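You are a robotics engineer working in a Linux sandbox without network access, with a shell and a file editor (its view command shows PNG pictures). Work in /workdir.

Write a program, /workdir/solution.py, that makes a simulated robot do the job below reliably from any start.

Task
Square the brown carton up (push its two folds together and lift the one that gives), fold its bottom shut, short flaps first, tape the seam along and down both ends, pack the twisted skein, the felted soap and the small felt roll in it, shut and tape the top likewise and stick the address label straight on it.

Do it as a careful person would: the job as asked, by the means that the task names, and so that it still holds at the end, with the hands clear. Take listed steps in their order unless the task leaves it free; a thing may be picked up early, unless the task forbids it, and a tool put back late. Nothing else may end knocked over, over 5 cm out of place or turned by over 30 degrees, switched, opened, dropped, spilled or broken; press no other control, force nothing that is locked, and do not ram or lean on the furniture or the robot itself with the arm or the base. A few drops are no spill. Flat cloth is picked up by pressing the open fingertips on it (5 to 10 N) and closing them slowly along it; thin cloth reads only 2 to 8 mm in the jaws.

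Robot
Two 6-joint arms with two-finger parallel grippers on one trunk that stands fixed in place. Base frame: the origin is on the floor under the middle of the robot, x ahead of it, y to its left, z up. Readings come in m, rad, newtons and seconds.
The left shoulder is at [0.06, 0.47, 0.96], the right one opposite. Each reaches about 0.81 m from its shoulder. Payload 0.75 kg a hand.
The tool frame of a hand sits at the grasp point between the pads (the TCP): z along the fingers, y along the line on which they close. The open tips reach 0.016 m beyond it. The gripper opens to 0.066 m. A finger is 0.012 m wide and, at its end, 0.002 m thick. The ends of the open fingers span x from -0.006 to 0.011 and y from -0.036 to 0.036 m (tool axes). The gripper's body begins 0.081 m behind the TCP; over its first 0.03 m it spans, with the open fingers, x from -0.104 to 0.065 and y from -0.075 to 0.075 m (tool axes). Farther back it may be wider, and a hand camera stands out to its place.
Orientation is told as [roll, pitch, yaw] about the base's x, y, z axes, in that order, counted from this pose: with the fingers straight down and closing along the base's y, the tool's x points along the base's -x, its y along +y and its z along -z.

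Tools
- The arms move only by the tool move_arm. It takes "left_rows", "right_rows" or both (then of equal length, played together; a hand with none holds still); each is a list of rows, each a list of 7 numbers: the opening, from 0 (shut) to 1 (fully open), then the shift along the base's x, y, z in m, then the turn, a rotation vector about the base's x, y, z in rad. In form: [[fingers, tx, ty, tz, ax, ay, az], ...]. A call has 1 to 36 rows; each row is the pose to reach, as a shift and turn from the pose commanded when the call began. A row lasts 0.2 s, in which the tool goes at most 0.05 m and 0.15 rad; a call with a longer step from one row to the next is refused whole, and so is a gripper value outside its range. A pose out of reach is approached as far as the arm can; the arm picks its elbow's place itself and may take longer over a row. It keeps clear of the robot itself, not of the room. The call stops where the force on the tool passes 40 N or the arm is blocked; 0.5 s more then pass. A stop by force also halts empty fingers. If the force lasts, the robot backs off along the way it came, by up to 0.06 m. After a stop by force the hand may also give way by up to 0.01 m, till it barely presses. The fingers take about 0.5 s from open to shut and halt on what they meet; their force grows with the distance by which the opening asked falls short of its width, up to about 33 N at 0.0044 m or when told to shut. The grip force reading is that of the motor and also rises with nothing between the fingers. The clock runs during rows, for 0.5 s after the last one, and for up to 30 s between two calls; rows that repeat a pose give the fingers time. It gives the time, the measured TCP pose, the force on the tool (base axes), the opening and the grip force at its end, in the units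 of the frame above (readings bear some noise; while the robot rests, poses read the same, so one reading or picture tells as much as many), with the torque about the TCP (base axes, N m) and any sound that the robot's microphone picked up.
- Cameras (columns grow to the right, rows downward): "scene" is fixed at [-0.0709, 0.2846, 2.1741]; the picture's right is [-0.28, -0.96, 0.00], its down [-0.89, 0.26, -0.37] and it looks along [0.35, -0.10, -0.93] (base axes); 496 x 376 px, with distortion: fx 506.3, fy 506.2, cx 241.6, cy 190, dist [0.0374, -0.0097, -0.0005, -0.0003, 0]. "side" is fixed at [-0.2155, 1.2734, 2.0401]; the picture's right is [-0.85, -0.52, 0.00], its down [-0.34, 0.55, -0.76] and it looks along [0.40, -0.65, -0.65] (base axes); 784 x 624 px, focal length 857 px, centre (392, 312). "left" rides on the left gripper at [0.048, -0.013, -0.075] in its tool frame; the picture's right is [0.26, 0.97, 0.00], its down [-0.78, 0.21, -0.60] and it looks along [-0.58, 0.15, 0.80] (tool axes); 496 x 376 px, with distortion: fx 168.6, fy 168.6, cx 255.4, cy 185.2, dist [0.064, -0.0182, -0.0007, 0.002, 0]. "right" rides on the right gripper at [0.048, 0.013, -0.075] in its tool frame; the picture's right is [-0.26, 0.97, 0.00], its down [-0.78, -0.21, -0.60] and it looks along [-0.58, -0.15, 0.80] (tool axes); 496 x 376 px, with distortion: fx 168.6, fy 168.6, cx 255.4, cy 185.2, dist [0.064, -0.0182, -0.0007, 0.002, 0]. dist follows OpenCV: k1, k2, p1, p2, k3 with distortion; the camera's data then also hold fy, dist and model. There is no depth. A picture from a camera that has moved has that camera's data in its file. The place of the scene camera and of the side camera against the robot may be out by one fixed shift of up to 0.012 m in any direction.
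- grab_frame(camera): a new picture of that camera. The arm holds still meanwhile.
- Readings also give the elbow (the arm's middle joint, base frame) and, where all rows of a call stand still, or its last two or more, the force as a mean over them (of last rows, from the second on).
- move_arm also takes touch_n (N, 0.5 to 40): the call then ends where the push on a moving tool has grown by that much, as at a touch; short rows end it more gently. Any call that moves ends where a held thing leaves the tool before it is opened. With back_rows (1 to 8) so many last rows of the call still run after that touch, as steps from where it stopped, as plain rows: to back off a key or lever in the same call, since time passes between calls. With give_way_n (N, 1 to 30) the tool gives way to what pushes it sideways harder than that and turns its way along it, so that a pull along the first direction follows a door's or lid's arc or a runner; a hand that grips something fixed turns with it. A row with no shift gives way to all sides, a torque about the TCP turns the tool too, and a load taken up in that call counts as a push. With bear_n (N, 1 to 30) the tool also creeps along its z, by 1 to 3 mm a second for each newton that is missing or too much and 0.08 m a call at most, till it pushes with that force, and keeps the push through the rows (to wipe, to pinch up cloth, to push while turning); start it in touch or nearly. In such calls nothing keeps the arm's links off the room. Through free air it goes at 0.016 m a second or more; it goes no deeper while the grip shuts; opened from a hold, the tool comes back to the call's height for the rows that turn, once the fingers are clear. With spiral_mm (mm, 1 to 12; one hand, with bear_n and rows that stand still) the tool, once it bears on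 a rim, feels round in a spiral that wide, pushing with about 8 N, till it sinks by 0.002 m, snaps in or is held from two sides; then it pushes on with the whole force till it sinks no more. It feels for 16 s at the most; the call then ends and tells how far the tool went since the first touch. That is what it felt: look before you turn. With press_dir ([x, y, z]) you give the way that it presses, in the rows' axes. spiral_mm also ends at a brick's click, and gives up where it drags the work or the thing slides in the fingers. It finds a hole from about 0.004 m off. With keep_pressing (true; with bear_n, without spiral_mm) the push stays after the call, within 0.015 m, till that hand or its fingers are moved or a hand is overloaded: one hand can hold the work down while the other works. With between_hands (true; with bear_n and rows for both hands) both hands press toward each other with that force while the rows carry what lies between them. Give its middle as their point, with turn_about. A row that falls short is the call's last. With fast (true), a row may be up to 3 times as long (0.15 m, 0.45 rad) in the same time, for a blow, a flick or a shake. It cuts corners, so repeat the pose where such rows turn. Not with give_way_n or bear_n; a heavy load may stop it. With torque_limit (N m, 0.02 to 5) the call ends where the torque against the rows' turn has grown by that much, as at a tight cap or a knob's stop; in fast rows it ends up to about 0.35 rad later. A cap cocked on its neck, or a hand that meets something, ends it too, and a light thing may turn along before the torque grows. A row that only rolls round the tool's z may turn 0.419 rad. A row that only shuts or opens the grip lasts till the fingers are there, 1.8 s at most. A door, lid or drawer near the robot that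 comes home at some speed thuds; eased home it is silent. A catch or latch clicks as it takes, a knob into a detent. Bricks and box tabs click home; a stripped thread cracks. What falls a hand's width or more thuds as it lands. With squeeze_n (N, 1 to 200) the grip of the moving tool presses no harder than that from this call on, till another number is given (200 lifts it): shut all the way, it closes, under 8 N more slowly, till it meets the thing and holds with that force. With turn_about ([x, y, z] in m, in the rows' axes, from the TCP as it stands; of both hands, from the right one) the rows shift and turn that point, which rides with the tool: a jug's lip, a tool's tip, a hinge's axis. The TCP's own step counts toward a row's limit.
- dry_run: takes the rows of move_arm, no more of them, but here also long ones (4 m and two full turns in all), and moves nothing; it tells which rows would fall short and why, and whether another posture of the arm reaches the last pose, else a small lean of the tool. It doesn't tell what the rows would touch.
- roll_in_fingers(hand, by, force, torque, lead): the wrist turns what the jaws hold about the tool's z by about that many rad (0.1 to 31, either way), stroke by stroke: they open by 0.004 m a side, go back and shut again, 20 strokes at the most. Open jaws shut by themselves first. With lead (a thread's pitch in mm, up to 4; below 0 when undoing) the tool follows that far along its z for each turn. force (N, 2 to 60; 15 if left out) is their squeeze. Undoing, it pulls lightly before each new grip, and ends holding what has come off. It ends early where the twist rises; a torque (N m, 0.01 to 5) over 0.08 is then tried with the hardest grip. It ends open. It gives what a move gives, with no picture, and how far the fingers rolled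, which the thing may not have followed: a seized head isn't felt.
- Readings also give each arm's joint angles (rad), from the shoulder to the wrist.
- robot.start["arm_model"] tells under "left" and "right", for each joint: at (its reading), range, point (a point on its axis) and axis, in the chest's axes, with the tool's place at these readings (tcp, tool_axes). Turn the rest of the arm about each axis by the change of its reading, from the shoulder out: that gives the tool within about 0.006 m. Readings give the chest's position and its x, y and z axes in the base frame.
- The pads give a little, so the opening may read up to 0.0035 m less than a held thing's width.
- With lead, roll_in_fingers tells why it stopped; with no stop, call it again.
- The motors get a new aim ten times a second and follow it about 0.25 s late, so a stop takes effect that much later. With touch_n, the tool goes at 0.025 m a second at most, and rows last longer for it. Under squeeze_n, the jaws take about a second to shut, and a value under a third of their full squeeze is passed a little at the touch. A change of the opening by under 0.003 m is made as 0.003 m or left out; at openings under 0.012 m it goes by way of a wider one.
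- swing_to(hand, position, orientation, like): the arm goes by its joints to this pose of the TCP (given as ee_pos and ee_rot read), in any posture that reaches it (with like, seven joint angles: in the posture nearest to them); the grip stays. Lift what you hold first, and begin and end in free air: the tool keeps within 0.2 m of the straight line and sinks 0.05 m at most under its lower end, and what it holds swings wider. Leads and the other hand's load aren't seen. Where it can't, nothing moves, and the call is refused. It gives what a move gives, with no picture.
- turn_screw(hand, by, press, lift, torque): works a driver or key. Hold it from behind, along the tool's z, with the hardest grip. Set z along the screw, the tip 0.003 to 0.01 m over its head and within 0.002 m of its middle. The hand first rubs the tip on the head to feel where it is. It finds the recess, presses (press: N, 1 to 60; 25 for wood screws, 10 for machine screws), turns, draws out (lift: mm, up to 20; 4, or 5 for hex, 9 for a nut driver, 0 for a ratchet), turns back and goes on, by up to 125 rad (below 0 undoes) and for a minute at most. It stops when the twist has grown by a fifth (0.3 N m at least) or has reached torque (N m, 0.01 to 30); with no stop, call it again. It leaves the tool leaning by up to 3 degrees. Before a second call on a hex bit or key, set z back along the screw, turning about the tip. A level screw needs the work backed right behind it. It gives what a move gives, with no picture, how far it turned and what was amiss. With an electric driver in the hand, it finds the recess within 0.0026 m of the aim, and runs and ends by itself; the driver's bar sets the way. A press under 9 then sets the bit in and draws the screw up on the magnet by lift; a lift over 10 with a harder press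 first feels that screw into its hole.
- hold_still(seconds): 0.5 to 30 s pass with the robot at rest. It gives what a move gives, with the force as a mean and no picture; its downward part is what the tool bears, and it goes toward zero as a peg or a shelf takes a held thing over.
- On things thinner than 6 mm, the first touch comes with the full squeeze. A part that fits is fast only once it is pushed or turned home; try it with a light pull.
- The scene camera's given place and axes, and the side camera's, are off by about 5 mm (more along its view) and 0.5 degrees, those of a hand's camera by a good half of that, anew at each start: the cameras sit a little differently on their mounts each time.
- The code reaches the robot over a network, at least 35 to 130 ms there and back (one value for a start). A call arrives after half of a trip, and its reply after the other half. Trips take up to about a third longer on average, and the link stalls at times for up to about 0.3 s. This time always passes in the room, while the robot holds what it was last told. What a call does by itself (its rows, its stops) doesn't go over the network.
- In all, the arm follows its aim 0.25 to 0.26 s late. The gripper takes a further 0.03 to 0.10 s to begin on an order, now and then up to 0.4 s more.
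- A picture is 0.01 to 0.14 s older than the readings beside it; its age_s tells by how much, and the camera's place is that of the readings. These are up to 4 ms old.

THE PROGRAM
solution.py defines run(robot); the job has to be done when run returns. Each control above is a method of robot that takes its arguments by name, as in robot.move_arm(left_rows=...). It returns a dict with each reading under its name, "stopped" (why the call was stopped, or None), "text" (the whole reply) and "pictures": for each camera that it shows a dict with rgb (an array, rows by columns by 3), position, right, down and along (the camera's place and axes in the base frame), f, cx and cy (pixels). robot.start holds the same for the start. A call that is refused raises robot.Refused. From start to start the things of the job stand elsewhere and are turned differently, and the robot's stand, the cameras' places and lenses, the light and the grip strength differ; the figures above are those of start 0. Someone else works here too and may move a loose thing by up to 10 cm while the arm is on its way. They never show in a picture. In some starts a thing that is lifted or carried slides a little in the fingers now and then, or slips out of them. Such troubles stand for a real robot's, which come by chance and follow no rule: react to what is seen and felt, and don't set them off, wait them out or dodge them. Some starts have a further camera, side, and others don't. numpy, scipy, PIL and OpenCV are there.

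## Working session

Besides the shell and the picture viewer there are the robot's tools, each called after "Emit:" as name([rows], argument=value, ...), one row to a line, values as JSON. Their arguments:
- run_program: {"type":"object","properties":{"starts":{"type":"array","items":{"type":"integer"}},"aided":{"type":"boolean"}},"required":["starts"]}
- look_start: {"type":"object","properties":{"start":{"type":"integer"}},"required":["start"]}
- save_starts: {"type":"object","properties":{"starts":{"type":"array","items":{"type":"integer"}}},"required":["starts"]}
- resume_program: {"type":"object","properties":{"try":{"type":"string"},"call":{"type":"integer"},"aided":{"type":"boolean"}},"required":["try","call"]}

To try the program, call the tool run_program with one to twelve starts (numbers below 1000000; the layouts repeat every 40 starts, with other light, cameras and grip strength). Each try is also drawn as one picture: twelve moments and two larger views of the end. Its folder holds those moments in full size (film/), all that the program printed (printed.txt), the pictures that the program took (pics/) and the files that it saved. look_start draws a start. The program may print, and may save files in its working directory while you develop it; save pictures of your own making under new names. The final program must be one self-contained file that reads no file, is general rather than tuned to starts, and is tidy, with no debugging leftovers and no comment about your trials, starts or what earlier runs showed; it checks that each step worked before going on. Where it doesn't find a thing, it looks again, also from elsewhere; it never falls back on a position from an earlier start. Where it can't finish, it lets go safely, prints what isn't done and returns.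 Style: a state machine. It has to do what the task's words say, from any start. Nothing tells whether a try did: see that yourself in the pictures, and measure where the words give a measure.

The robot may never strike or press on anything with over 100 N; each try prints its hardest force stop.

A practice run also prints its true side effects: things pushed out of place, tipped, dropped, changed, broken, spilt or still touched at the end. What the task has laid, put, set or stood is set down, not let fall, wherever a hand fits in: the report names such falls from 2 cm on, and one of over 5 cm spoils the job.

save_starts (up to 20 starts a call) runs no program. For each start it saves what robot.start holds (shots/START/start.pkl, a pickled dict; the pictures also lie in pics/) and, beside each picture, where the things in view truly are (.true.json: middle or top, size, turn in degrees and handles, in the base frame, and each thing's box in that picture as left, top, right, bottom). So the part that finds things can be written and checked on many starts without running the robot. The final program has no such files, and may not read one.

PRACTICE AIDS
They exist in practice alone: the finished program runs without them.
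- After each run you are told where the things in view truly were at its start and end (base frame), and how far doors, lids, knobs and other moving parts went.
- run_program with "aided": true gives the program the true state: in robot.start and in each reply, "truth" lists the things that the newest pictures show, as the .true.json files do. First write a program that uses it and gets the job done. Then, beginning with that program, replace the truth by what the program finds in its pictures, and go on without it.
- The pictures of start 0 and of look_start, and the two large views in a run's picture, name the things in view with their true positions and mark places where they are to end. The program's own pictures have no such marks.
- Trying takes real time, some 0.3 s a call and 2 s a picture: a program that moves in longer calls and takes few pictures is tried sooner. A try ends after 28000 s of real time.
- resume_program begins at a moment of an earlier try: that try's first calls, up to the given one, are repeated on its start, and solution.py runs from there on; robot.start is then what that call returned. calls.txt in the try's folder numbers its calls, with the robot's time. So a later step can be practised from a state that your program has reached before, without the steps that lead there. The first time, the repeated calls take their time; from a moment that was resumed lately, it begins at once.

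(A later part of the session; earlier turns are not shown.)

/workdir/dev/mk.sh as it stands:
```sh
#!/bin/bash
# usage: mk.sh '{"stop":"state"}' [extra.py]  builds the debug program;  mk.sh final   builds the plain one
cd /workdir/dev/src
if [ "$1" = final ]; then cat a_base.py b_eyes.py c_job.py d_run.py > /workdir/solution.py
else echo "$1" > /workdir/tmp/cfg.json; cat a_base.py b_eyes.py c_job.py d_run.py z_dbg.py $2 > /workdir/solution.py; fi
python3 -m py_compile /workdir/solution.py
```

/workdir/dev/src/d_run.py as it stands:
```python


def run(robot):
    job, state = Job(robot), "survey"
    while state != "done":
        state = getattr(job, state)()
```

```bash
cd /workdir; cat dev/src/z_dbg.py; cat dev/sim.py | head -80; cat tmp/s1.py
```

```text
# ---------------------------------------------------------------- development aids
import pickle, time, os, glob, traceback, json
np.set_printoptions(precision=3, suppress=True, linewidth=200)
CFG = json.load(open("/workdir/tmp/cfg.json"))
LOG = open("log.txt", "w")
def log(*a):
    print(*a, file=LOG, flush=True)
def say(*a):
    print(*a); log(*a)
class Spy:
    Refused = Exception
    def __init__(self, robot):
        self.robot, self.start, self.n, self.truth, self.last, self.Refused = robot, robot.start, 0, {}, robot.start, robot.Refused
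    def move_arm(self, **k):
        self.n += 1; self.last = self.robot.move_arm(**k); r = self.last["stopped"]
        if r: (log if "as much as was asked" in r or "left the tool" in r and not (JOB[0].R.holds or "left hand" in r) else say)(f"  STOP {self.n}", r[8:90])
        for line in self.last["text"].split("\n"):
            if "out of reach" in line: log("  FAR", line[:10], line[58:260])
        return self.last
    def swing_to(self, **k):
        self.n += 1; self.last = self.robot.swing_to(**k); log(f" [{self.n} flip {k['hand']}]", self.last["stopped"]); return self.last
    def grab_frame(self, **k):
        self.n += 1; r = self.robot.grab_frame(**k)
        self.truth.update({t["name"]: {**t, "n": self.n} for t in r.get("truth", [])}); return r
    def __getstate__(self):
        return {k: v for k, v in self.__dict__.items() if k in ("n", "truth")}
    def fresh(self, age=3):
        return {k: t for k, t in self.truth.items() if t["n"] > self.n - age}
_row = Arm.row
def row(self, p, R, gain):
    miss = self.ik(p, R)[1]
    if miss > 0.002:
        self.missed = max(getattr(self, "missed", 0), miss)
    return _row(self, p, R, gain)
Arm.row = row
_go = Hands.go
SHORTS = {"left bottom flap": "lb", "right bottom flap": "rb", "front bottom flap": "fb", "back bottom flap": "bb", "left top flap": "lt", "right top flap": "rt", "front top flap": "ft", "back top flap": "bt", "left wall": "W", "right wall": "W", "back wall": "Wb"}
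def peek(hands, cams=None):
    spy = hands.robot; cams = cams or CFG.get("cams", ["scene"]); n0 = spy.n
    for c in cams: spy.grab_frame(camera=c)
    T = spy.fresh(len(cams)); c = T.get("brown carton"); spy.n = n0
    for t in T.values(): t["n"] = n0 - 10
    A = {SHORTS[k[13:]]: round(t["now"]) for k, t in T.items() if k[13:] in SHORTS}
    out = " ".join(f"{k}{v}" for k, v in sorted(A.items()) if v) + (f" c {c['centre']} {c['yaw']:.0f} t{c.get('tilt')}" if c else "")
    for name in CFG.get("things", []):
        t = T.get(NAMES[name]); out += f" {name} {t['centre']} {t['yaw']:.0f} t{t.get('tilt')}" if t else ""
    t, job = T.get("teal tape gun"), JOB[0]
    if t and c and hands.R.holds == "gun" and hasattr(job, "seat"):
        G = hands.R.R @ job.seat[1]; a, b = unit(G @ vec(-0.093, -0.018, 0)), unit(np.subtract(t["handles"][0], t["centre"]))
        G = turn(np.cross(a, b)) @ G; r = t["centre"] + G @ ROLLER; mid, yaw = true_middle(T, job.carton); e = heading(yaw)
        out += f" ROLLER {(1000 * vec((r - mid) @ e, (r - mid) @ heading(yaw + 90), r[2] - job.carton.top[2])).round()} psi {wrap(math.degrees(math.atan2(G[2, 0], -G[:, 0] @ e)) + 180) - 180:.0f} err {((hands.R.p + hands.R.R @ job.roller - r) * 1000).round()} boxerr {((job.carton.middle - mid) * 1000).round()[:2]} {job.carton.yaw - yaw:.0f}"
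    log("      ", out); return T
JOB = [None]
def true_middle(T, carton):
    c, e = np.array(T["brown carton"]["centre"]), heading(T["brown carton"]["yaw"])
    n = np.cross(Z, e); n *= np.sign(n @ (carton.middle - c))
    return c + 0.072 * n, carton.yaw + wrap(T["brown carton"]["yaw"] - carton.yaw, 180)
def go(self, ways, *a, **k):
    import sys
    f = sys._getframe(1); where = f"{f.f_code.co_name}:{f.f_lineno}"
    if f.f_code.co_name in CFG.get("peek", []):
        ways = {x: [w] if isinstance(w, tuple) else list(w) for x, w in ways.items()}; n = max(map(len, ways.values())); m = CFG.get("every", 1)
        for i in range(0, n, m):
            go1(self, {x: w[min(i, len(w) - 1):i + m] for x, w in ways.items()}, where, *a, **{**k, "free": k.get("free") and i + m >= n}); peek(self)
    else:
        go1(self, ways, where, *a, **k)
def go1(self, ways, where, *a, **k):
    n = len(self.heard)
    r = None
    try:
        _go(self, ways, *a, **k)
    except Stopped as ex:
        r = ex
    log(f" [{self.robot.n} {self.robot.last['time_s']:.0f}s {where}]", *(f"{x.name[0]} {x.tip} e{((x.p - x.aim[0]) * 1000).round().astype(int)} r{np.degrees(norm(rotvec(x.R @ x.aim[1].T))):.0f} F{x.force.round().astype(int)} w{x.width}" for x in ways))
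    for x in ways:
        if getattr(x, "missed", 0):
            (say if x.missed > 0.008 else log)(f"  REACH {where} {x.name} short {x.missed:.3f} to {x.aim[0]} q {x.aim_q.round(2)}"); x.missed = 0.0
        if norm(x.q - x.aim_q) > 0.5:
            say(f"  OFF {self.robot.n} {where} {x.name} q {x.q.round(2)} aim {x.aim_q.round(2)}")
    if self.heard[n:]:
        log("   heard", self.heard[n:][:200])
    if r:
        log("  ^ raised in", where); raise r
Hands.go = go
_choose = Hands.choose
def choose(self, arm, *a, **k):
    r = _choose(self, arm, *a, **k); (say if r[2] > 2.5 else log)(f"  choose {arm.name}", [round(float(v), 3) for v in r[0]], r[1].round(1), f"{r[2]:.2f}"); return r
Hands.choose = choose
SPY = [None]
def dump(tag, views, *more):
    pickle.dump(([(v.rgb, v.camera, v.position, v.axes, v.K, v.dist, v.gain) for v in views], SPY[0].fresh(len(views)), *more), open(f"{tag}{SPY[0].n:03d}.pkl", "wb"))
def carton_error(c, numbers, T):
    k = Carton(c.pose, 0, 0, 0); k.numbers = numbers; out = []
    for f in range(4):
        m = k.crease(f)[0]
        t = min((t for n, t in T.items() if n.endswith("flap")), key=lambda t: norm(m - t["pivot"]), default=None)
        out.append("?" if not t or norm(m - t["pivot"]) > 0.045 else f"{'{:.0f},{:.0f},{:.0f}'.format(*((m - t['pivot']) * 1000))}@{numbers[4 + f]:.0f}/{t['now']:.0f}")
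    return " ".join(out)
_fit = Carton.fit
def fit(self, views, span, doubt):
    t0 = time.process_time(); numbers, share = _fit(self, views, span, doubt)
    dump("fit", views, self.pose, self.numbers.copy(), span, doubt, numbers)
    (say if (CFG.get("fits") or share < 0.66) and self.pose != "lying" else log)(f"  fit {SPY[0].n} {self.pose} {numbers[0]:.3f} {numbers[1]:.3f} {numbers[2]:.0f} sh{numbers[3]:.0f} q{share:.2f}", carton_error(self, numbers, SPY[0].fresh()), f"{time.process_time() - t0:.0f}s")
    return numbers, share
Carton.fit = fit
_find_flat = find_flat
def find_flat(views, *a):
    p, share = _find_flat(views, *a); t = SPY[0].fresh(len(views)).get("brown carton")
    log("  flat", p, f"{share:.2f}", t and (t["centre"], t["yaw"])); return p, share
NAMES = dict(skein='twisted skein', roll='small felt roll', soap='felted soap', gun='teal tape gun', label='address label')
_spot = spot
def spot(name, views, *a, **k):
    p, score = _spot(name, views, *a, **k); t = SPY[0].fresh(len(views) * 2).get(NAMES[name])
    if len(views) < 5: dump("spot", views, name, a, p)
    log("  spot", name, p, f"{score:.2f}", t and f"err {((p[:2] - t['centre'][:2]) * 1000).round()} {wrap(p[2] - t['yaw'] - 90 * (name == 'label'), 180):.0f}"); return p, score
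_held = find_held_gun
def find_held_gun(view, p, R):
    seat, share = _held(view, p, R)
    log(f"  held {np.degrees(np.arctan2(seat[1][2, 0], seat[1][0, 0])):.0f} roller {(seat[0] + seat[1] @ ROLLER)} q{share:.2f}"); return seat, share
def key(r):
    return np.r_[r["left_ee_pos"], r["right_ee_pos"], r["left_ee_rot"], r["right_ee_rot"], r["time_s"] * 0.002]
def run(robot):
    spy = SPY[0] = Spy(robot); job, state = Job(spy), "survey"; JOB[0] = job
    if robot.start["time_s"] > 1:
        f = min(sorted(glob.glob("/workdir/runs/*/state*.key"), reverse=True), key=lambda f: round(norm(np.loadtxt(f) - key(robot.start)), 3))
        state, old = unpack(open(f[:-3] + "pkl", "rb").read()); print("resumed", f[14:], state, f"{norm(np.loadtxt(f) - key(robot.start)):.3f}")
        if norm(np.loadtxt(f) - key(robot.start)) > 0.05: return
        state = CFG.get("as", {}).get(state, state)
        spy.n, spy.truth = old.hands.robot.n, old.hands.robot.truth; old.hands.robot = spy
        for x in (old.L, old.R): x.__dict__.setdefault("holds", None)
        old.go = old.hands.go; old.hands.heard = ''; job.__dict__.update(old.__dict__)
    trail, seen = [], {}
    try:
        while state != "done":
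            open(f"state{spy.n:03d}.pkl", "wb").write(pack((state, job))); np.savetxt(f"state{spy.n:03d}.key", key(spy.last))
            log("==", state, spy.n); trail.append(f"{state}@{spy.n}"); seen[state] = seen.get(state, 0) + 1
            if not hasattr(job, state) or seen[state] > CFG.get('max', 5) or state == CFG.get("stop") and seen[state] >= CFG.get("nth", 1) and len(trail) > 1:
                break
            job.visits[state] += 1
            state = getattr(job, state)()
    except Exception:
        say("".join(traceback.format_exc().splitlines(True)[-4:]))
    print(" ".join(trail), "->", state)
import io
CLASSES = dict(Job=Job, Hands=Hands, Arm=Arm, Eyes=Eyes, Carton=Carton, Spy=Spy)
def pack(x):
    class P(pickle.Pickler):
        def persistent_id(self, o):
            return o.__name__ if isinstance(o, type) and o in CLASSES.values() else None
    go_, x[1].go = x[1].go, None
    b = io.BytesIO(); P(b).dump(x); x[1].go = go_; return b.getvalue()
def unpack(b):
    class U(pickle.Unpickler):
        def persistent_load(self, i):
            return CLASSES[i]
    return U(io.BytesIO(b)).load()
_roll_tape = Job.roll_tape
def roll_tape(self, st):
    n = _roll_tape(self, st); print(f" rips{n}", end=""); return n
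Job.roll_tape = roll_tape
"""Kinematic stand-in for the robot: follows commands exactly, no pictures."""
exec(open('/workdir/dev/off.py').read()); exec(open('/workdir/dev/src/c_job.py').read())
np.set_printoptions(precision=2)
OUT = []
def _go(self, ways, step=0.03, swing=0.11, **k):
    ways = {arm: [way] if isinstance(way, tuple) else list(way) for arm, way in ways.items()}
    rows = self.fill(ways, {arm: (*arm.aim, arm.grip, arm.push) for arm in ways}, step, swing)
    who = sys._getframe(1).f_code.co_name; miss = {a: 0 for a in ways}; hit = 0; sing = {a: 9 for a in ways}; room = 0
    for i in range(len(next(iter(rows.values())))):
        for arm in ways:
            p, A, arm.grip, arm.push = rows[arm][i]; miss[arm] = max(miss[arm], arm.ik(p, A)[1]); arm.row(p, A, 5); arm.p, arm.R = arm.aim; arm.q = arm.aim_q; sing[arm] = min(sing[arm], abs(arm.q[4]))
            room = max(room, overlap(arm.balls(*arm.aim), self.solid['table'] + self.solid['stand']), overlap(arm.balls(*arm.aim, 0), self.solid['stand']))
        hit = max(hit, overlap(self.L.balls(*self.L.aim), self.R.blocks()))
    for arm in ways:
        if miss[arm] > 0.004: OUT.append(f"!{who} {arm.name[0]} short {miss[arm]:.3f}")
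        if sing[arm] < 0.15: OUT.append(f'!{who} {arm.name[0]} sing {sing[arm]:.2f}')
    if room > 0: OUT.append(f'!{who} room {room:.3f}')
    if hit > 0.004: OUT.append(f"!{who} hands {hit:.3f}")
Hands.go = _go
_choose = Hands.choose
def choose(self, arm, *a, **k):
    r = _choose(self, arm, *a, **k); OUT.append(f"{arm.name[0]}{[round(float(v), 3) if abs(v) < 1 and v else int(v) for v in r[0]]}{r[2]:.1f}".replace(" ", "")); return r
Hands.choose = choose
WIDTH = [0.003]
_jaws = Hands.jaws
def jaws(self, arms, grip, push=None):
    _jaws(self, arms, grip, push)
    for a in arms: a.width = max(grip * JAWS, WIDTH[0])
Hands.jaws = jaws
def watch(self, *arms, **k):
    if arms: self.hands.travel({arm: self.lookout(arm, self.carton.middle) for arm in arms})
    self.solid["carton"] = self.carton.blocks()
Job.watch = watch
Job.locate = lambda *a, **k: True
Job.stands_still = lambda *a, **k: True
NAMES = dict(skein='twisted skein', roll='small felt roll', soap='felted soap', gun='teal tape gun', label='address label')
def make(s):
    job = Job(Fake(pickle.load(open(f'/workdir/shots/{s}/start.pkl', 'rb')))); T = lay.things(s)
    job.front = T['leaflet']['centre'][0] - 0.385 if 'leaflet' in T else 0.3
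    job.solid["back"] = [between((job.front + 0.35, -0.02, 0), (1, 0.7, 1.04)), between((job.front + 0.49, -1, 0), (1, 1, 1.1))]
    for k, n in NAMES.items():
        if n in T: job.note(k, vec(*T[n]['centre'][:2], T[n]['yaw'] + 90 * (k == 'label')))
        else: job.solid[k] = []
    OUT.clear(); JOB[0] = job; return job

def flip(self, arm, q):
    arm.aim, arm.aim_q = arm.pose(q), q; arm.p, arm.R = arm.aim; OUT.append("flip" + arm.name[0])
Hands.flip = flip
TILT = [0]; JOB = [None]
def find_held_gun(*a):
    return (gun_seat(TILT[0]) if TILT[0] else JOB[0].seat), 1
Eyes.look = lambda *a: None
_rt = Job.roll_tape
def rt(self, st):
    _rt(self, st); self.hands.heard = "snap"; return 9
Job.roll_tape = rt
exec(open('/workdir/dev/sim.py').read())
n = 0
for s in range(40):
  for pose in ("bottom up", "upright"):
    job = make(s)
    if 'gun' not in job.places: continue
    job.carton = Carton(pose, 0, 0, 0); job.carton = Carton(pose, *job.taping_berth()); job.carton.flaps[:] = 90
    job.watch(job.L, job.R); job.hands.travel({job.L: tip_at(job.carton.top - 0.07 * heading(job.carton.yaw), lean(job.carton.yaw, 35))}); WIDTH[0] = 0.022; OUT.clear()
    job.take_gun(); TILT[0] = 56; job.right_gun(); TILT[0] = min(range(20, 46, 5), key=lambda t: job.seat_cost(gun_seat(t))); job.right_gun(); job.tape(); job.put_gun()
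    if any('!' in o or 'flip' in o for o in OUT) or s == 0:
        n += 1
        if n < 14: print(s, pose[0], job.carton.numbers[:2], job.places['gun'], *[o for o in OUT if o[0] != 'l'][:7])
print(n)
```

```bash
cd /workdir; cat dev/src/b_eyes.py
```

```text
# ---------------------------------------------------------------- pictures

CARD = vec(170, 136, 99)
# Lowest and highest hue, saturation and brightness, once the carton has been made to look like CARD.
COLOURS = {"purple": ((240, 0.22, 30), (325, 1, 300)), "pink": ((335, 0.3, 120), (376, 1, 400)),
           "green": ((80, 0.28, 45), (140, 1, 300)), "teal": ((152, 0.34, 55), (200, 1, 300)),
           "orange": ((15, 0.58, 50), (42, 1, 400)), "white": ((0, 0, 150), (360, 0.17, 600))}
# Parts of things: colour, height, middle, half sizes, corner radius, and half the width of a paper band round it.
PARTS = {"skein": [("purple", 0.018, (0, 0), (0.075, 0.018), 0.016, 0.018)],
         "roll": [("green", 0.019, (0, 0), (0.065, 0.019), 0.004, 0.018)],
         "soap": [("pink", 0.016, (0, 0), (0.041, 0.027), 0.018, 0.012)],
         "gun": [("teal", 0.054, (0.04, 0.0085), (0.037, 0.037), 0.037, 0), ("teal", 0.029, (-0.093, -0.018), (0.06, 0.012), 0.004, 0)],
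         "label": [("white", 0.075, (0, 0), (0.057, 0.038), 0, 0)]}


class View:
    """One picture, with the place of its camera."""

    def __init__(self, picture, camera, arm=None, gain=1.0):
        self.rgb, self.camera, self.arm, self.gain = np.ascontiguousarray(picture["rgb"]), camera, arm, gain
        self.given = np.array(picture["position"], float), np.column_stack([picture[k] for k in ("right", "down", "along")])
        self.K = np.array([[picture["f"], 0, picture["cx"]], [0, picture.get("fy", picture["f"]), picture["cy"]], [0, 0, 1]])
        self.dist = np.array(picture.get("dist", np.zeros(5)), float)
        if arm:
            self.raw, self.model = arm.raw, arm.fk(arm.raw[2])[:2]
        smooth = cv2.GaussianBlur(self.rgb.astype(np.float32), (0, 0), 0.8)
        self.log = np.log(smooth + 10)
        bright, dull = smooth.max(axis=2), smooth.min(axis=2)
        grey = ((bright < 115) & (bright - dull < 0.18 * bright + 5)).astype(np.uint8)
        self.robot = cv2.dilate(cv2.morphologyEx(grey, cv2.MORPH_OPEN, np.ones((4, 4))), np.ones((5, 5)))
        self.position, self.axes = self.given
        self.responses = {}

    def place(self, mount):
        """Correct the camera's place for its mount (turn, shift) and for the offsets of the arm that bears it."""
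        position, axes = self.given
        position, axes = position + axes @ mount[3:], axes @ turn(mount[:3])
        if self.arm:
            (p, _, q), (p0, R0) = self.raw, self.model
            p1, R1 = self.arm.pose(q + self.arm.offset)
            position, axes = p + p1 - p0 + R1 @ R0.T @ (position - p), R1 @ R0.T @ axes
        self.position, self.axes = position, axes
        return self

    def project(self, points):
        local = (points - self.position) @ self.axes
        depth = np.maximum(local[..., 2], 1e-6)
        x, y = local[..., 0] / depth, local[..., 1] / depth
        k1, k2, p1, p2, k3 = self.dist
        r2 = np.minimum(x * x + y * y, 4.0)
        scale = 1 + r2 * (k1 + r2 * (k2 + r2 * k3))
        u = (x * scale + 2 * p1 * x * y + p2 * (r2 + 2 * x * x)) * self.K[0, 0] + self.K[0, 2]
        v = (y * scale + 2 * p2 * x * y + p1 * (r2 + 2 * y * y)) * self.K[1, 1] + self.K[1, 2]
        return np.where((r2 < 4.0)[..., None], np.stack([u, v], axis=-1), -1e3)

    def bearings(self, pixels):
        """Directions in the camera's own axes."""
        flat = cv2.undistortPoints(np.asarray(pixels, float).reshape(-1, 1, 2), self.K, self.dist)[:, 0]
        return units(np.column_stack([flat, np.ones(len(flat))]))

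    def on_plane(self, pixels, z):
        rays = self.bearings(pixels) @ self.axes.T
        return self.position + rays * ((z - self.position[2]) / np.minimum(rays[:, 2:], -1e-3))

    @staticmethod
    def at(image, pixels, outside=0):
        column, row = np.rint(pixels[..., 0]).astype(int), np.rint(pixels[..., 1]).astype(int)
        inside = (column > 1) & (row > 1) & (column < image.shape[1] - 2) & (row < image.shape[0] - 2)
        values = image[row * inside, column * inside]
        values[~inside] = outside
        return values

    def clear(self, pixels):
        return self.at(self.robot, pixels, 1) == 0

    def mask(self, colour):
        """Which pixels have this colour; dark print counts as part of white paper."""
        hsv = cv2.cvtColor((cv2.GaussianBlur(self.rgb, (0, 0), 0.6) * self.gain).astype(np.float32), cv2.COLOR_RGB2HSV)
        low, high = COLOURS[colour]
        hsv[..., 0] = (hsv[..., 0] - low[0]) % 360 + low[0]
        mask = ((hsv >= low) & (hsv <= high)).all(axis=2).astype(np.uint8)
        if colour == "white":
            cv2.drawContours(mask, cv2.findContours(mask, cv2.RETR_EXTERNAL, cv2.CHAIN_APPROX_SIMPLE)[0], -1, 1, -1)
        return mask

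    def shows(self, colour, points):
        """1 where points have this colour, -1 where they have another, 0 where they can't be seen."""
        pixels = self.project(points)
        return np.where(self.at(self.mask(colour), pixels) > 0, 1.0, -1.0 * self.clear(pixels))

    def sees(self, points, panels):
        """Which points no panel (corner and two sides) hides."""
        seen = np.ones(len(points), bool)
        away = np.linalg.norm(points - self.position, axis=1)
        for corner, a, b in panels:
            inverse = np.linalg.inv(np.column_stack([a, b, np.cross(a, b)]))
            eye, ray = inverse @ (self.position - corner), (points - self.position) @ inverse.T
            k = -eye[2] / np.where(np.abs(ray[:, 2]) < 1e-9, 1e-9, ray[:, 2])
            hit = eye[:2] + k[:, None] * ray[:, :2]
            seen &= ~((k > 0) & ((1 - k) * away > 0.008) & (np.abs(hit - 0.5) < 0.51).all(axis=1))
        return seen

    def across(self, points, tangents):
        """Pixels of points on edges, and the directions across these edges."""
        pixels = self.project(points)
        along = units(self.project(points + 0.001 * tangents) - pixels)
        return pixels, along[..., ::-1] * [1, -1]

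    def edges(self, shape, window):
        """For the shape's points that show an edge within the window: their numbers and the planes that hold the edges."""
        points, tangents, panels = shape
        pixels, normals = self.across(points, tangents)
        which = np.flatnonzero(self.clear(pixels) & self.sees(points, panels))
        if not len(which):
            return which, np.zeros((0, 3)), 0
        pixels, normals = pixels[which], normals[which]
        width = np.clip(window * self.K[0, 0] / np.linalg.norm(points[which] - self.position, axis=1), 1.2, 9.0)[:, None]
        steps = np.arange(-16, 16.1, 0.5)
        line = (pixels[:, None] + steps[:, None] * normals[:, None]).astype(np.float32)
        profile = cv2.remap(self.log, line[..., 0], line[..., 1], cv2.INTER_LINEAR, borderMode=cv2.BORDER_REPLICATE)
        slope = np.linalg.norm(np.gradient(profile, axis=1), axis=2) * self.clear(line)
        weight = np.minimum(slope, 0.12) * np.exp(-0.5 * (steps / width) ** 2)
        found = weight.max(axis=1) > 0.018
        off = (weight ** 4 @ steps) / ((weight ** 4).sum(axis=1) + 1e-20)
        spot, along = pixels + off[:, None] * normals, normals[:, ::-1] * [1, -1]
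        return which[found], units(np.cross(self.bearings(spot), self.bearings(spot + along)))[found], len(which)

    def gaps(self, points, planes):
        """How far points lie off the planes of their edges, in units of the expected error."""
        local = (points - self.position) @ self.axes
        return (local * planes).sum(axis=1) / (0.0008 + 0.3 * np.linalg.norm(local, axis=1) / self.K[0, 0])

    def response(self, spread):
        """For six directions, how much of an edge lies within so many pixels, over what is usual around."""
        if spread in self.responses:
            return self.responses[spread]
        gx, gy = (cv2.Sobel(self.log, -1, *order, scale=0.125) for order in ((1, 0), (0, 1)))
        slopes = [np.linalg.norm(gx * cos(a) + gy * sin(a), axis=2) for a in range(0, 180, 30)]
        size = 2 * int(spread) + 1
        maps = []
        for k, slope in enumerate(slopes):
            edge = np.clip((slope - slopes[k - 3] - 0.008) / 0.05, 0, 1) * (self.robot == 0)
            edge = cv2.GaussianBlur(cv2.dilate(edge.astype(np.float32), np.ones((size, size))), (0, 0), 0.5 + 0.5 * spread)
            maps.append((edge - cv2.blur(edge, (8 * size + 9,) * 2)) * (self.robot == 0))
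        return self.responses.setdefault(spread, np.stack(maps, axis=-1))

    def match(self, response, points, tangents):
        """The response at points on edges."""
        pixels, normals = self.across(points, tangents)
        bins = np.rint(np.arctan2(normals[..., 1], normals[..., 0]) / math.radians(30)).astype(int) % 6
        return np.take_along_axis(self.at(response, pixels), bins[..., None], axis=-1)[..., 0]


def soften(residuals, scale):
    """Residuals whose squares grow only slowly beyond the scale, so that strays count little."""
    return scale * np.sign(residuals) * np.sqrt(np.log1p((residuals / scale) ** 2))


def outline(lines, panels=()):
    """A shape: points along lines (start, end, number of points), their directions, and the panels that may hide them."""
    points = [a + np.outer((np.arange(n) + 0.5) / n, b - a) for a, b, n in lines]
    return np.vstack(points), np.vstack([np.tile(unit(b - a), (n, 1)) for a, b, n in lines]), list(panels)


def moved(shape, t, R):
    points, tangents, panels = shape
    return points @ R.T + t, tangents @ R.T, [(R @ c + t, R @ a, R @ b) for c, a, b in panels]


def placed(shape, x, y, yaw):
    return moved(shape, vec(x, y, TABLE), rot(Z, yaw))


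def search(shape, views, guess, span, turn_span, step):
    """The places (x, y, yaw) on the table around a guess where a shape meets most edges, the best first."""
    offsets = np.arange(-span, span + 1e-6, step)
    shifts = np.array([(dx, dy, 0) for dx in offsets for dy in offsets])
    yaws = guess[2] + np.arange(-turn_span, turn_span + 1e-6, 400 * step)
    scores = np.zeros((len(yaws), len(shifts)))
    for view in views:
        response = view.response(min(4, int(0.6 * step * view.K[0, 0] / norm(view.position - level(guess)))))
        for k, yaw in enumerate(yaws):
            points, tangents, panels = placed(shape, *guess[:2], yaw)
            seen = np.flatnonzero(view.sees(points, panels))[::2]
            scores[k] += view.match(response, points[seen] + shifts[:, None], tangents[seen]).sum(axis=1)
    peaks = []
    for flat in np.argsort(-scores, axis=None)[:300]:
        k, i = divmod(flat, len(shifts))
        peak = vec(guess[0] + shifts[i, 0], guess[1] + shifts[i, 1], yaws[k])
        if all(norm((peak - other) * vec(1, 1, 0.002)) > 2.5 * step for other in peaks):
            peaks.append(peak)
    return peaks[:3]


def refine(shape_of, start, spread, views, windows=(0.007, 0.004, 0.003, 0.002)):
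    """Fit the numbers of a shape to the edges in the views. Also gives the share of its visible points that lie on one."""
    start, spread, y, share = np.array(start, float), np.array(spread, float), np.zeros(len(start)), 0.0
    for window in windows:
        shape = shape_of(start + y * spread)
        found = [view.edges(shape, window) for view in views]

        def gaps(y):
            points = shape_of(start + y * spread)[0]
            return np.concatenate([view.gaps(points[which], planes) for view, (which, planes, _) in zip(views, found)])

        y = least_squares(lambda y: np.r_[soften(gaps(y), 1.5), 2 * y], y, max_nfev=5).x
        share = (np.abs(gaps(y)) < 1.5).sum() / (sum(f[2] for f in found) + 20)
    return start + y * spread, share


def stencil(part, yaw, cell, size):
    """Weights on a grid: 1 on the turned part, -1 in a margin round it."""
    _, _, middle, half, radius, band = part
    steps = cell * np.arange(-size, size + 1)
    local = np.abs(np.stack(np.meshgrid(steps, steps, indexing="ij"), axis=-1) @ rot(Z, yaw)[:2, :2] - middle)
    out = local - half + radius
    gap = np.linalg.norm(np.maximum(out, 0), axis=2) + np.minimum(out.max(axis=2), 0) - radius
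    weight = np.interp(gap, [-0.004, 0.004, 0.009, 0.013], [1, -1, -1, 0])
    return (weight * (local[..., 0] >= band)).astype(np.float32)


def spot(name, views, guess, span):
    """The place (x, y, yaw) of a thing on the table within a span of a guess, by its colours; and how well it shows."""
    parts = PARTS[name]
    radius = max(norm(np.abs(part[2]) + part[3]) for part in parts) + 0.013
    place, yaws = vec(*guess[:2], 0), np.arange(-90, 90, 7.5)
    for cell, span in ((0.005, span), (0.002, 0.016)):
        size, reach = round(radius / cell), round(span / cell)
        steps = cell * np.arange(-size - reach, size + reach + 1)
        grid = np.stack(np.meshgrid(place[0] + steps, place[1] + steps, [TABLE], indexing="ij"), axis=-1)[:, :, 0]
        scores, whole = 0.0, 0.0
        for part in parts:
            shown = np.array([view.shows(part[0], grid + part[1] * Z) for view in views])
            seen = np.abs(shown).sum(axis=0)
            evidence = ((shown.sum(axis=0) + seen) / (2 * seen + 1e-6) - 0.3 * (seen > 0)).astype(np.float32)
            stencils = [stencil(part, place[2] + yaw, cell, size) for yaw in yaws]
            scores = scores + np.array([cv2.matchTemplate(evidence, s, cv2.TM_CCORR) for s in stencils])
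            whole += (stencils[0] * ((stencils[0] > 0) - 0.3)).sum()
        weight = np.maximum(0.0, scores - scores.max() + (1e-6 if cell > 0.002 else 0.04) * whole)
        shifts = steps[size:-size]
        place += [np.sum(weight * axis) / weight.sum() for axis in (shifts[:, None], shifts, yaws[:, None, None])]
        yaws = np.arange(-15, 15.1, 1.5)
    return place, scores.max() / whole


def flat_carton():
    """The flat carton about the middle of its lower long wall; x runs from its left fold to its right fold."""
    lines = [(vec(-0.105, -0.05, 0.004), vec(-0.105, 0.05, 0.004), 8), (vec(0.245, -0.05, 0.008), vec(0.245, 0.05, 0.008), 8)]
    for k in (1, -1):
        for (x0, y0), (x1, y1), z, n in (((-0.1, 0.1215), (0.03, 0.1215), 0.002, 10), ((0.04, 0.1215), (0.24, 0.1215), 0.011, 16),
                                         ((-0.1015, 0.055), (-0.1015, 0.115), 0.004, 6), ((0.035, 0.055), (0.035, 0.115), 0.01, 6),
                                         ((0.2415, 0.055), (0.2415, 0.115), 0.008, 6)):
            lines.append((vec(x0, k * y0, z), vec(x1, k * y1, z), n))
    return outline(lines)


def find_flat(views, guess, span, turn_span):
    """The place of the flat carton, and how well it shows."""
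    flat = flat_carton()
    best = sorted(views, key=lambda v: -v.clear(v.project(placed(flat, *guess)[0])).sum())[:5]
    return max((refine(lambda x: placed(flat, *x), peak, (0.02, 0.02, 5), views)
                for peak in search(flat, best, guess, span, turn_span, 0.012)), key=lambda fit: fit[1])


FAR, LEFT, NEAR, RIGHT = range(4)


class Carton:
    """The squared carton. Its numbers: x, y, heading of the far end, shear, and the angles of the upper flaps."""

    # How it is turned from standing, how high the middle of its walls lies and how far it reaches below that.
    POSES = {"lying": (rot(X, 90), 0.074, 0.1205), "bottom up": (np.eye(3), 0.1215, 0.1205),
             "on end": (rot(Y, -90), 0.109, 0.052), "upright": (np.eye(3), 0.052, 0.052)}

    def __init__(self, pose, x, y, yaw, shear=0.0):
        self.pose, self.numbers = pose, vec(x, y, yaw, shear, 0, 0, 0, 0)
        self.attitude, self.lift, self.foot = self.POSES[pose]

    @property
    def middle(self):
        return level(self.numbers, TABLE + self.lift)

    @property
    def top(self):
        return self.middle + 0.053 * Z

    @property
    def yaw(self):
        return self.numbers[2]

    @property
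    def flaps(self):
        return self.numbers[4:]

    @staticmethod
    def creases(shear):
        """For each flap: the middle of its crease, half the crease's run, and the direction into the carton."""
        end, across = (LONG / 2 + 0.002) * X, (SHORT / 2 + 0.002) * heading(90 + shear)
        return [(k * middle + (HIGH / 2 - lower) * Z, k * run, k * inward) for k in (1, -1)
                for middle, run, inward, lower in ((end, across, -heading(shear), 0.004), (across, end, -Y, 0.0))]

    def crease(self, flap):
        """The middle of a crease, its direction, the direction into the carton and that of the flap when it stands."""
        axes, (middle, run, inward) = rot(Z, self.yaw) @ self.attitude, self.creases(self.numbers[3])[flap]
        return self.middle + axes @ middle, axes @ unit(run), axes @ inward, axes @ Z

    def on_flap(self, flap, angle, radius, off=0.0):
        """A point so far from the crease and so far off the outer face."""
        middle, _, inward, up = self.crease(flap)
        return middle + (radius * sin(angle) - off * cos(angle)) * inward + (radius * cos(angle) + off * sin(angle)) * up

    def shape(self, numbers, only=None):
        """Its edges, or only those of one flap."""
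        lines, panels, creases = [], [], self.creases(numbers[3])
        for flap, (middle, run, inward) in enumerate(creases):
            angle, n = numbers[4 + flap], round(norm(run) / 0.008)
            out, half, foot = FLAP * (sin(angle) * inward + cos(angle) * Z), run - BOARD * unit(run), level(middle, -self.foot)
            panels += [(middle - half, 2 * half, out), (foot - run, 2 * run, middle - foot)]
            if only == flap or only is None and (flap % 2 or min(numbers[5], numbers[7]) < 75):
                lines += [(middle + out - half, middle + out + half, n)]
                lines += [(middle + k * half + 0.15 * out, middle + k * half + out, 5) for k in (1, -1)]
            if only is None:
                corner = foot + run * (-1) ** flap - 0.0012 * (inward + creases[(flap + 1) % 4][2])
                lines += [(foot - run - 0.0017 * inward, foot + run - 0.0017 * inward, n), (middle - half, middle + half, n // 2),
                          (corner, level(corner, HIGH / 2), round((self.foot + HIGH / 2) / 0.013))]
        lift = self.lift * (cos(numbers[3]) if self.pose == "lying" else 1.0)
        return placed(moved(outline(lines, panels), lift * Z, self.attitude), *numbers[:3])

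    def blocks(self):
        return [(c + (a + b) / 2, np.column_stack([unit(a), unit(b), unit(np.cross(a, b))]), vec(norm(a), norm(b), BOARD) / 2)
                for c, a, b in self.shape(self.numbers)[2]]

    def fit(self, views, span, doubt):
        """Its numbers as the views show them, and how well they show. doubt: how far each flap's angle may be out."""
        def scan(numbers, index, offsets, only):
            def score(offset):
                points, tangents, panels = self.shape(numbers + offset * np.eye(8)[index], only)
                return sum(v.match(v.response(1 if v.arm else 0), points, tangents)[v.sees(points, panels)].sum() for v in views)
            numbers[index] += max(offsets, key=score)

        fits, body = [], moved(self.shape(np.r_[0, 0, 0, self.numbers[3:]]), -TABLE * Z, np.eye(3))
        for peak in search(body, views, self.numbers[:3], span, 8 + 200 * span, 0.006 if span < 0.05 else 0.012):
            numbers = refine(self.shape, np.r_[peak, self.numbers[3:]], (0.02, 0.02, 8, 15) + (1,) * 4, views, (0.012, 0.008))[0]
            for flap in np.flatnonzero(doubt):
                scan(numbers, 4 + flap, np.arange(-doubt[flap], doubt[flap] + 1, 4.0), flap)
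            fits.append(refine(self.shape, numbers, (0.02, 0.02, 8, 10) + (8,) * 4, views, (0.005, 0.003, 0.002)))
        return max(fits, key=lambda fit: fit[1])


HANDLE, ROLLER, HUB = vec(-0.05, -0.018, 0), vec(0.1415, -0.0505, 0), vec(0.04, 0.0085, 0)


def gun_seat(tilt, roll=0.0, yaw=0.0, *slid):
    """The tape gun's origin and axes in the frame of the tool that holds it."""
    axes = lean(0, tilt, 180).T @ turn(np.radians([roll, 0, yaw]))
    return -axes @ (HANDLE + (slid or NONE)), axes


def find_held_gun(view, p, R):
    """The tape gun's seat in the tool at p, R, and how well it shows."""
    lines = [(HUB + 0.024 * Z + r * heading(a - 4), HUB + 0.024 * Z + r * heading(a + 4), 1) for r in (0.037, 0.054) for a in range(0, 360, 8)]
    lines += [(vec(-0.11, v, 0.013), vec(-0.021, v, 0.013), 14) for v in (-0.0285, -0.0075)]
    shape = outline(lines + [(vec(-0.017, -0.025, 0.013), vec(-0.017, -0.011, 0.013), 6)])
    view.robot[:] = 0
    x, share = max((refine(lambda x: moved(moved(shape, *gun_seat(*x)), p, R), (tilt, 0, 0, 0, 0, 0), (8, 3, 3, 0.01, 0.003, 0.005),
                           [view], (0.01, 0.006, 0.004, 0.002, 0.0015)) for tilt in range(15, 56, 10)), key=lambda fit: fit[1])
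    return gun_seat(*x), share


def matches(views):
    """Pairs of bearings to the same features: numbers of the two views and the bearing in each."""
    sift, matcher, features, rows = cv2.SIFT_create(nfeatures=1200, contrastThreshold=0.02), cv2.BFMatcher(), [], []
    for view in views:
        grey = cv2.resize(cv2.cvtColor(view.rgb, cv2.COLOR_RGB2GRAY), None, fx=2, fy=2, interpolation=cv2.INTER_CUBIC)
        spots, codes = sift.detectAndCompute(grey, cv2.resize(1 - view.robot, None, fx=2, fy=2))
        features.append((view.bearings(np.array([s.pt for s in spots]) / 2 - 0.25), codes) if len(spots) > 10 else None)
    for i, j in itertools.combinations(range(len(views)), 2):
        if features[i] is None or features[j] is None:
            continue
        pairs = [a for a, b in matcher.knnMatch(features[i][1], features[j][1], k=2) if a.distance < 0.7 * b.distance]
        a, b = features[i][0][[m.queryIdx for m in pairs]], features[j][0][[m.trainIdx for m in pairs]]
        good = np.abs(np.cross(a @ views[i].axes.T, b @ views[j].axes.T) @ unit(views[j].position - views[i].position)) < 0.12
        if good.sum() >= 8:
            rows += [(i, j, *x, *y) for x, y in zip(a[good], b[good])][::1 + good.sum() // 50]
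    return np.array(rows)


class Eyes:
    """Takes pictures and works out where the cameras and the hands truly are."""

    def __init__(self, hands):
        self.hands = hands
        self.mounts = {camera: np.zeros(6) for camera in ("left", "right", "scene")}
        self.gains = dict.fromkeys(self.mounts, 1.0)

    def look(self, arm=None):
        camera = arm.name if arm else "scene"
        picture = self.hands.robot.grab_frame(camera=camera)["pictures"][camera]
        return View(picture, camera, arm, self.gains[camera]).place(self.mounts[camera])

    def look_all(self):
        return [self.look(self.hands.L), self.look(self.hands.R), self.look()]

    def calibrate(self, views):
        """Fit joint offsets, camera mounts and the flat carton's place to features and edges; gives that place."""
        arms, pairs, flat = (self.hands.L, self.hands.R), matches(views), flat_carton()
        first, second = pairs[:, 0].astype(int), pairs[:, 1].astype(int)
        per_arm = [0.02] * 3 + [0.07] * 3 + [0.004] * 3 + [0.005] * 3 + [0.003] * 3
        spread = np.array(per_arm * 2 + [0.01] * 3 + [0.012] * 3 + [0.05, 0.05, 10])
        base = np.zeros(len(spread))

        def apply(y):
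            x = base + y * spread
            for arm, part in zip(arms, (x[:15], x[15:30])):
                arm.offset, arm.shift, self.mounts[arm.name] = part[:6], part[6:9], part[9:]
            self.mounts["scene"] = x[30:36]
            for view in views:
                view.place(self.mounts[view.camera])
            return x[36:]

        def residuals(y, scale, found=None):
            points = placed(flat, *apply(y))[0]
            places, axes = np.array([v.position for v in views]), np.array([v.axes for v in views])
            a, b = np.einsum("nij,nj->ni", axes[first], pairs[:, 2:5]), np.einsum("nij,nj->ni", axes[second], pairs[:, 5:])
            na, nb = np.cross(places[second] - places[first], a), np.cross(places[second] - places[first], b)
            parts = [soften((na * b).sum(axis=1) / np.sqrt((na ** 2 + nb ** 2).sum(axis=1)) / 0.003, scale), 2 * y]
            if found:
                gaps = [v.gaps(points[which], planes) for v, (which, planes, _) in zip(views, found)]
                return np.concatenate(parts + [soften(np.concatenate(gaps), scale)])
            drift = [np.mean([v.position - v.given[0] for v in views if v.arm is arm], axis=0) / 0.002 for arm in arms]
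            return np.concatenate(parts + drift)

        y = np.zeros(len(spread))
        for scale in (10, 3, 1.5):
            y = least_squares(residuals, y, args=(scale,), max_nfev=8).x
        apply(y)
        base[36:], share = find_flat(views, (0.44, 0.12, -90), 0.24, 48)
        for window in (0.01, 0.006, 0.003, 0.002):
            shape = placed(flat, *apply(y))
            found = [view.edges(shape, window * (1.5 if view.arm is None else 1)) for view in views]
            y = least_squares(residuals, y, args=(1.5, found), max_nfev=5).x
        place = apply(y)
        for arm in arms:
            arm.correct()
            arm.adopt()
        self.balance(views, place)
        return place, share

    def balance(self, views, place):
        """Even out each camera's brightness and colour cast on the flat carton."""
        face = outline([(vec(-0.1, y, 0.008), vec(0.24, y, 0.008), 16) for y in (-0.09, -0.03, 0.03, 0.09)])
        points, seen = placed(face, *place)[0], {camera: [np.zeros((0, 3))] for camera in self.gains}
        for view in views:
            pixels = view.project(points)
            seen[view.camera].append(view.at(view.rgb, pixels)[view.clear(pixels)])
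        for camera, colours in seen.items():
            if sum(map(len, colours)) > 10:
                self.gains[camera] = CARD / np.median(np.vstack(colours), axis=0)
        for view in views:
            view.gain = self.gains[view.camera]


def table_front(views):
    """The x of the table's front edge."""
    xs = np.arange(0.16, 0.45, 0.003)
    points = np.array([[(x, y, TABLE) for y in np.arange(-0.4, 0.5, 0.015)] for x in xs])
    return xs[np.argmax(sum(view.match(view.response(1), points, Y).sum(axis=1) for view in views))]
```

```bash
cd /workdir; dev/mk.sh '{"max":6,"stop":"tip_over","peek":["right_gun"],"every":1}'; ls runs | tail -8
```

```text
093_start0
094_start1
094_start2
094_start3
094_start4
094_start5
094_start6
095_start2
```

Emit:
resume_program(try="094_start1", call=129, aided=true)

```text
start 1: the program ran to its end; ended at 318 s after 60 calls; force stops 0; side effects: none; picture: runs/096_start1/film.png
truly, at the start (base frame, m): brown carton middle [0.465, 0.11, 0.742], turned -90.0 degrees; twisted skein middle [0.337, 0.382, 0.758], turned -107.0 degrees; brown carton inside top [0.42, 0.11, 0.813], turned -90.0 degrees; felted soap middle [0.532, 0.296, 0.756], turned -39.0 degrees; small felt roll middle [0.535, 0.441, 0.759], turned 103.0 degrees; address label middle [0.495, -0.41, 0.815], turned -90.0 degrees; brown carton back bottom flap middle [0.379, -0.03, 0.751], turned to 0.0 degrees (shut 90.0, open 0.0); brown carton back wall middle [0.465, -0.03, 0.751], turned to 178.0 degrees (shut 90.0, open 0.0); brown carton front bottom flap middle [0.379, 0.11, 0.742], turned to 0.0 degrees (shut 90.0, open 0.0); brown carton left bottom flap middle [0.383, 0.145, 0.748], turned to 0.0 degrees (shut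 90.0, open 0.0); brown carton left wall middle [0.465, 0.145, 0.748], turned to 2.0 degrees (shut 90.0, open 0.0); brown carton back top flap middle [0.551, -0.03, 0.751], turned to 0.0 degrees (shut 90.0, open 0.0); brown carton front top flap middle [0.551, 0.11, 0.742], turned to 0.0 degrees (shut 90.0, open 0.0); brown carton left top flap middle [0.547, 0.145, 0.748], turned to 0.0 degrees (shut 90.0, open 0.0); teal tape gun middle [0.489, -0.243, 0.769], turned 6.0 degrees; leaflet middle [0.684, 0.32, 0.887], turned -90.0 degrees
truly, at the end (base frame, m): brown carton middle [0.323, -0.059, 0.861], turned -30.0 degrees; twisted skein middle [0.337, 0.382, 0.758], turned -107.0 degrees; brown carton inside top [0.359, 0.003, 0.906], turned -30.0 degrees; felted soap middle [0.532, 0.296, 0.756], turned -39.0 degrees; small felt roll middle [0.535, 0.441, 0.759], turned 103.0 degrees; address label middle [0.495, -0.41, 0.815], turned -90.0 degrees; brown carton left bottom flap middle [0.298, 0.038, 0.908], turned to 90.0 degrees (shut 90.0, open 0.0); brown carton front bottom flap middle [0.341, -0.028, 0.912], turned to 90.3 degrees (shut 90.0, open 0.0); brown carton back bottom flap middle [0.379, 0.034, 0.912], turned to 90.3 degrees (shut 90.0, open 0.0); brown carton left wall middle [0.268, 0.057, 0.861], turned to 89.4 degrees (shut 90.0, open 0.0); brown carton back wall middle [0.397, 0.064, 0.861], turned to 90.6 degrees (shut 90.0, open 0.0); brown carton right bottom flap middle [0.422, -0.033, 0.906], turned to 93.0 degrees (shut 90.0, open 0.0); brown carton right wall middle [0.452, -0.051, 0.861], turned to 89.4 degrees (shut 90.0, open 0.0); brown carton left top flap middle [0.268, 0.057, 0.779], turned to 0.0 degrees (shut 90.0, open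 0.0); brown carton front top flap middle [0.323, -0.058, 0.775], turned to 1.4 degrees (shut 90.0, open 0.0); brown carton back top flap middle [0.396, 0.064, 0.775], turned to 1.3 degrees (shut 90.0, open 0.0)
truly, parts that move: brown carton back bottom flap turns from 90 (shut) to 0 (open) degrees: 0 at the start, -1.4 to 90.4 on the way, 90.3 at the end; brown carton back wall turns from 90 (shut) to 0 (open) degrees: 178 at the start, 45 to 178 on the way, 90.6 at the end; brown carton front bottom flap turns from 90 (shut) to 0 (open) degrees: 0 at the start, -0.6 to 90.6 on the way, 90.3 at the end; brown carton left bottom flap turns from 90 (shut) to 0 (open) degrees: 0 at the start, -3.2 to 101 on the way, 90 at the end; brown carton left wall turns from 90 (shut) to 0 (open) degrees: 2 at the start, 2 to 135 on the way, 89.4 at the end; brown carton back top flap turns from 90 (shut) to 0 (open) degrees: 0 at the start, -0.3 to 2.2 on the way, 1.3 at the end; brown carton front top flap turns from 90 (shut) to 0 (open) degrees: 0 at the start, 0 to 4.9 on the way, 1.4 at the end; brown carton left top flap turns from 90 (shut) to 0 (open) degrees: 0 at the start, 0 to 0 on the way, 0 at the end
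resumed 094_start1/state129.key take_gun 0.003
 rips3 rips6 rips1  REACH tape:1526 right short 0.016 to [0.144 0.118 1.174] q [ 1.71  0.71  0.43 -0.96  1.52  0.14]
take_gun@129 right_gun@136 right_gun@144 tape@145 put_gun@174 tip_over@183 -> tip_over
```

```bash
cd /workdir; grep -n "" runs/096_start1/log.txt | cut -c1-190 | sed -n 1,75p
```

```text
1:== take_gun 129
2:  choose right [35.0, 0.0] [ 0.6  0.1  2.1 -0.7  0.5 -2. ] 0.44
3: [130 226s travel:495] r [ 0.442 -0.26   0.886] e[0 0 0] r0 F[1 2 3] w0.0656
4:  spot gun [ 0.484 -0.238  6.07 ] 0.88 err [-5.  5.] 0
5: [133 228s take_gun:1430] r [ 0.445 -0.259  0.797] e[-1  1  1] r0 F[0 1 2] w0.0656
6: [134 230s take_gun:1431] r [ 0.445 -0.26   0.756] e[0 0 0] r0 F[-4 -3  3] w0.0656
7: [135 232s jaws:379] r [ 0.446 -0.259  0.756] e[0 1 0] r0 F[-3 -3  2] w0.0218
8: [136 234s take_gun:1437] r [ 0.445 -0.261  0.88 ] e[-1 -1 -5] r1 F[ 0  0 -9] w0.0218
9:== right_gun 136
10:  held 55 roller [0.113 0.033 0.157] q0.82
11:  choose right [0.04, -90.0] [ 0.8 -0.1  1.5  0.2  1.1 -0.3] 0.10
12: [138 241s travel:495] r [ 0.354 -0.146  1.132] e[ 0  0 -3] r1 F[ 1  1 -8] w0.0218
13: [139 242s right_gun:1454] r [ 0.353 -0.146  1.135] e[-1  0  0] r0 F[ 0  1 -9] w0.0218
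14:       W89 Wb91 bb90 fb90 ft3 lb90 rb93 c [0.322, -0.061, 0.861] -31 t90 ROLLER [  39. -143.   40.] psi -90 err [-2.  4.  0.] boxerr [-2.  1.] -0
15: [140 244s right_gun:1454] r [ 0.363 -0.135  1.072] e[ 1 -2  2] r0 F[ 1  0 -2] w0.0218
16:       W89 Wb91 bb90 fb90 ft3 lb90 rb93 c [0.322, -0.061, 0.861] -31 t90 ROLLER [  43. -127.  -23.] psi -90 err [-2.  4.  0.] boxerr [-2.  1.] -0
17: [141 245s right_gun:1454] r [ 0.374 -0.118  1.07 ] e[ 1 -3  0] r0 F[-4 -6 -8] w0.0218
18:       W89 Wb91 bb90 fb90 ft3 lb90 rb93 c [0.322, -0.061, 0.861] -31 t90 ROLLER [  42. -108.  -26.] psi -90 err [-0.  3.  0.] boxerr [-2.  1.] -0
19: [142 247s right_gun:1454] r [ 0.376 -0.112  1.068] e[ 2 -1 -2] r1 F[ 7  4 -2] w0.0219
20:       W89 Wb91 bb90 fb90 ft3 lb90 rb93 c [0.322, -0.061, 0.861] -31 t90 ROLLER [  44. -100.  -28.] psi -91 err [20. 41.  4.] boxerr [-2.  1.] -0
21: [143 248s right_gun:1454] r [ 0.363 -0.131  1.076] e[1 2 0] r0 F[ 6  6 -2] w0.0218
22:       W89 Wb91 bb90 fb90 ft3 lb90 rb93 c [0.322, -0.061, 0.861] -31 t90 ROLLER [  38. -120.  -20.] psi -89 err [23. 40.  5.] boxerr [-2.  1.] -0
23: [144 250s right_gun:1454] r [ 0.363 -0.133  1.147] e[ 1 -1  1] r0 F[-3 -2 -8] w0.0218
24:       W89 Wb91 bb90 fb90 ft3 lb90 rb93 c [0.322, -0.061, 0.861] -31 t90 ROLLER [  41. -122.   51.] psi -90 err [22. 40.  4.] boxerr [-2.  1.] -0
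25:== right_gun 144
26:  held 40 roller [0.147 0.034 0.124] q0.78
27:== tape 145
28:  choose right [] [ 0.6  0.3  1.   0.4  1.  -0.5] 0.30
29: [146 253s travel:495] r [ 0.521 -0.084  1.148] e[ 0 -1  2] r0 F[-10  -6 -11] w0.0218
30:  held 40 roller [0.148 0.036 0.123] q0.78
31: [148 257s roll_tape:1496] r [ 0.517 -0.079  1.042] e[ 2  1 -1] r0 F[ 3  3 -1] w0.0218
32:  held 40 roller [0.147 0.034 0.125] q0.78
33: [150 259s roll_tape:1496] r [ 0.478 -0.053  1.034] e[-8  9 -4] r4 F[11  6 -3] w0.0218
34:  held 41 roller [0.147 0.032 0.125] q0.79
35: [152 262s roll_tape:1496] r [ 0.458 -0.043  1.083] e[-9  7 -6] r4 F[ 6  0 -9] w0.0218
36:  held 40 roller [0.148 0.031 0.124] q0.77
37: [154 266s roll_tape:1496] r [ 0.404 -0.01   1.105] e[ 2  1 -2] r0 F[6 8 0] w0.0218
38:   heard  rip
39:  held 41 roller [0.146 0.032 0.126] q0.79
40: [156 267s roll_tape:1496] r [ 0.381 -0.     1.102] e[ 2 -4 -3] r2 F[-2 -6  0] w0.0218
41:   heard  rip
42:  held 41 roller [0.146 0.032 0.126] q0.79
43: [158 269s roll_tape:1496] r [0.369 0.011 1.107] e[ 6 -1 -2] r2 F[-1 -5  1] w0.0218
44:   heard  rip
45: [159 272s tape:1521] l [0.362 0.131 0.963] e[ 0 -1  0] r0 F[ 4 -6  0] w0.0384
46:  choose left [-90.0] [ 0.6  0.6  1.2  0.8  1.4 -0.1] 0.06
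47: [160 275s travel:495] l [0.406 0.052 0.964] e[1 0 0] r1 F[-8  5 -1] w0.0
48: [161 276s steady:1509] l [0.393 0.035 0.929] e[-2  0  2] r0 F[1 0 2] w0.0
49: [162 278s steady:1510] l [0.391 0.035 0.909] e[-3  0 -5] r1 F[-4  4 14] w0.0
50:  held 40 roller [0.148 0.032 0.124] q0.79
51: [164 281s roll_tape:1496] r [0.305 0.051 1.102] e[ 7 -1 -3] r2 F[ 0 -8  0] w0.0218
52:   heard  rip, rip
53:  held 41 roller [0.146 0.032 0.126] q0.79
54: [166 285s roll_tape:1496] r [0.21  0.107 1.073] e[ 4  0 -6] r3 F[  2 -11  -1] w0.0218
55:   heard  rip, rip
56:  held 42 roller [0.145 0.03  0.127] q0.79
57: [168 290s roll_tape:1496] r [0.134 0.152 1.04 ] e[0 1 4] r2 F[-2 10 -2] w0.0218
58:   heard  rip, rip
59:  held 41 roller [0.145 0.032 0.128] q0.79
60: [170 292s roll_tape:1496] r [0.152 0.142 1.017] e[ 8 -2 -1] r3 F[-5  5 -1] w0.0221
61:  held 43 roller [0.142 0.041 0.13 ] q0.79
62: [172 294s roll_tape:1496] r [0.154 0.143 0.995] e[10 -1  1] r4 F[ -1 -10  -5] w0.023
63:   heard  rip
64: [173 296s tape:1526] r [0.156 0.126 1.157] e[ 0  1 -9] r1 F[-1  9 -4] w0.023
65:  REACH tape:1526 right short 0.016 to [0.144 0.118 1.174] q [ 1.71  0.71  0.43 -0.96  1.52  0.14]
66:   heard  snap
67: [174 299s tape:1529] l [0.435 0.104 0.965] e[ 3  1 -5] r1 F[ 1 -1 -4] w0.0656
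68:== put_gun 174
69:  held 46 roller [0.134 0.046 0.135] q0.79
70:  choose right [] [ 0.6  0.1  2.1 -0.7  0.5 -2. ] 0.20
71: [176 305s travel:495] r [ 0.442 -0.261  0.882] e[-2 -1 -2] r1 F[ 6  5 -7] w0.0218
72: [177 308s put_gun:1462] r [ 0.443 -0.261  0.758] e[ 0 -2  1] r0 F[-4 -2  3] w0.0218
73: [178 310s jaws:379] r [ 0.444 -0.26   0.758] e[1 0 2] r1 F[-2 -1  2] w0.066
74: [179 311s put_gun:1464] r [ 0.442 -0.262  0.884] e[-1 -2 -1] r1 F[ 0  0 -4] w0.066
75: [180 317s travel:495] l [0.308 0.186 1.03 ] e[0 0 1] r0 F[ 5 -2  1] w0.0656 r [ 0.308 -0.183  1.031] e[0 0 2] r1 F[ 2  1 -3] w0.066
```

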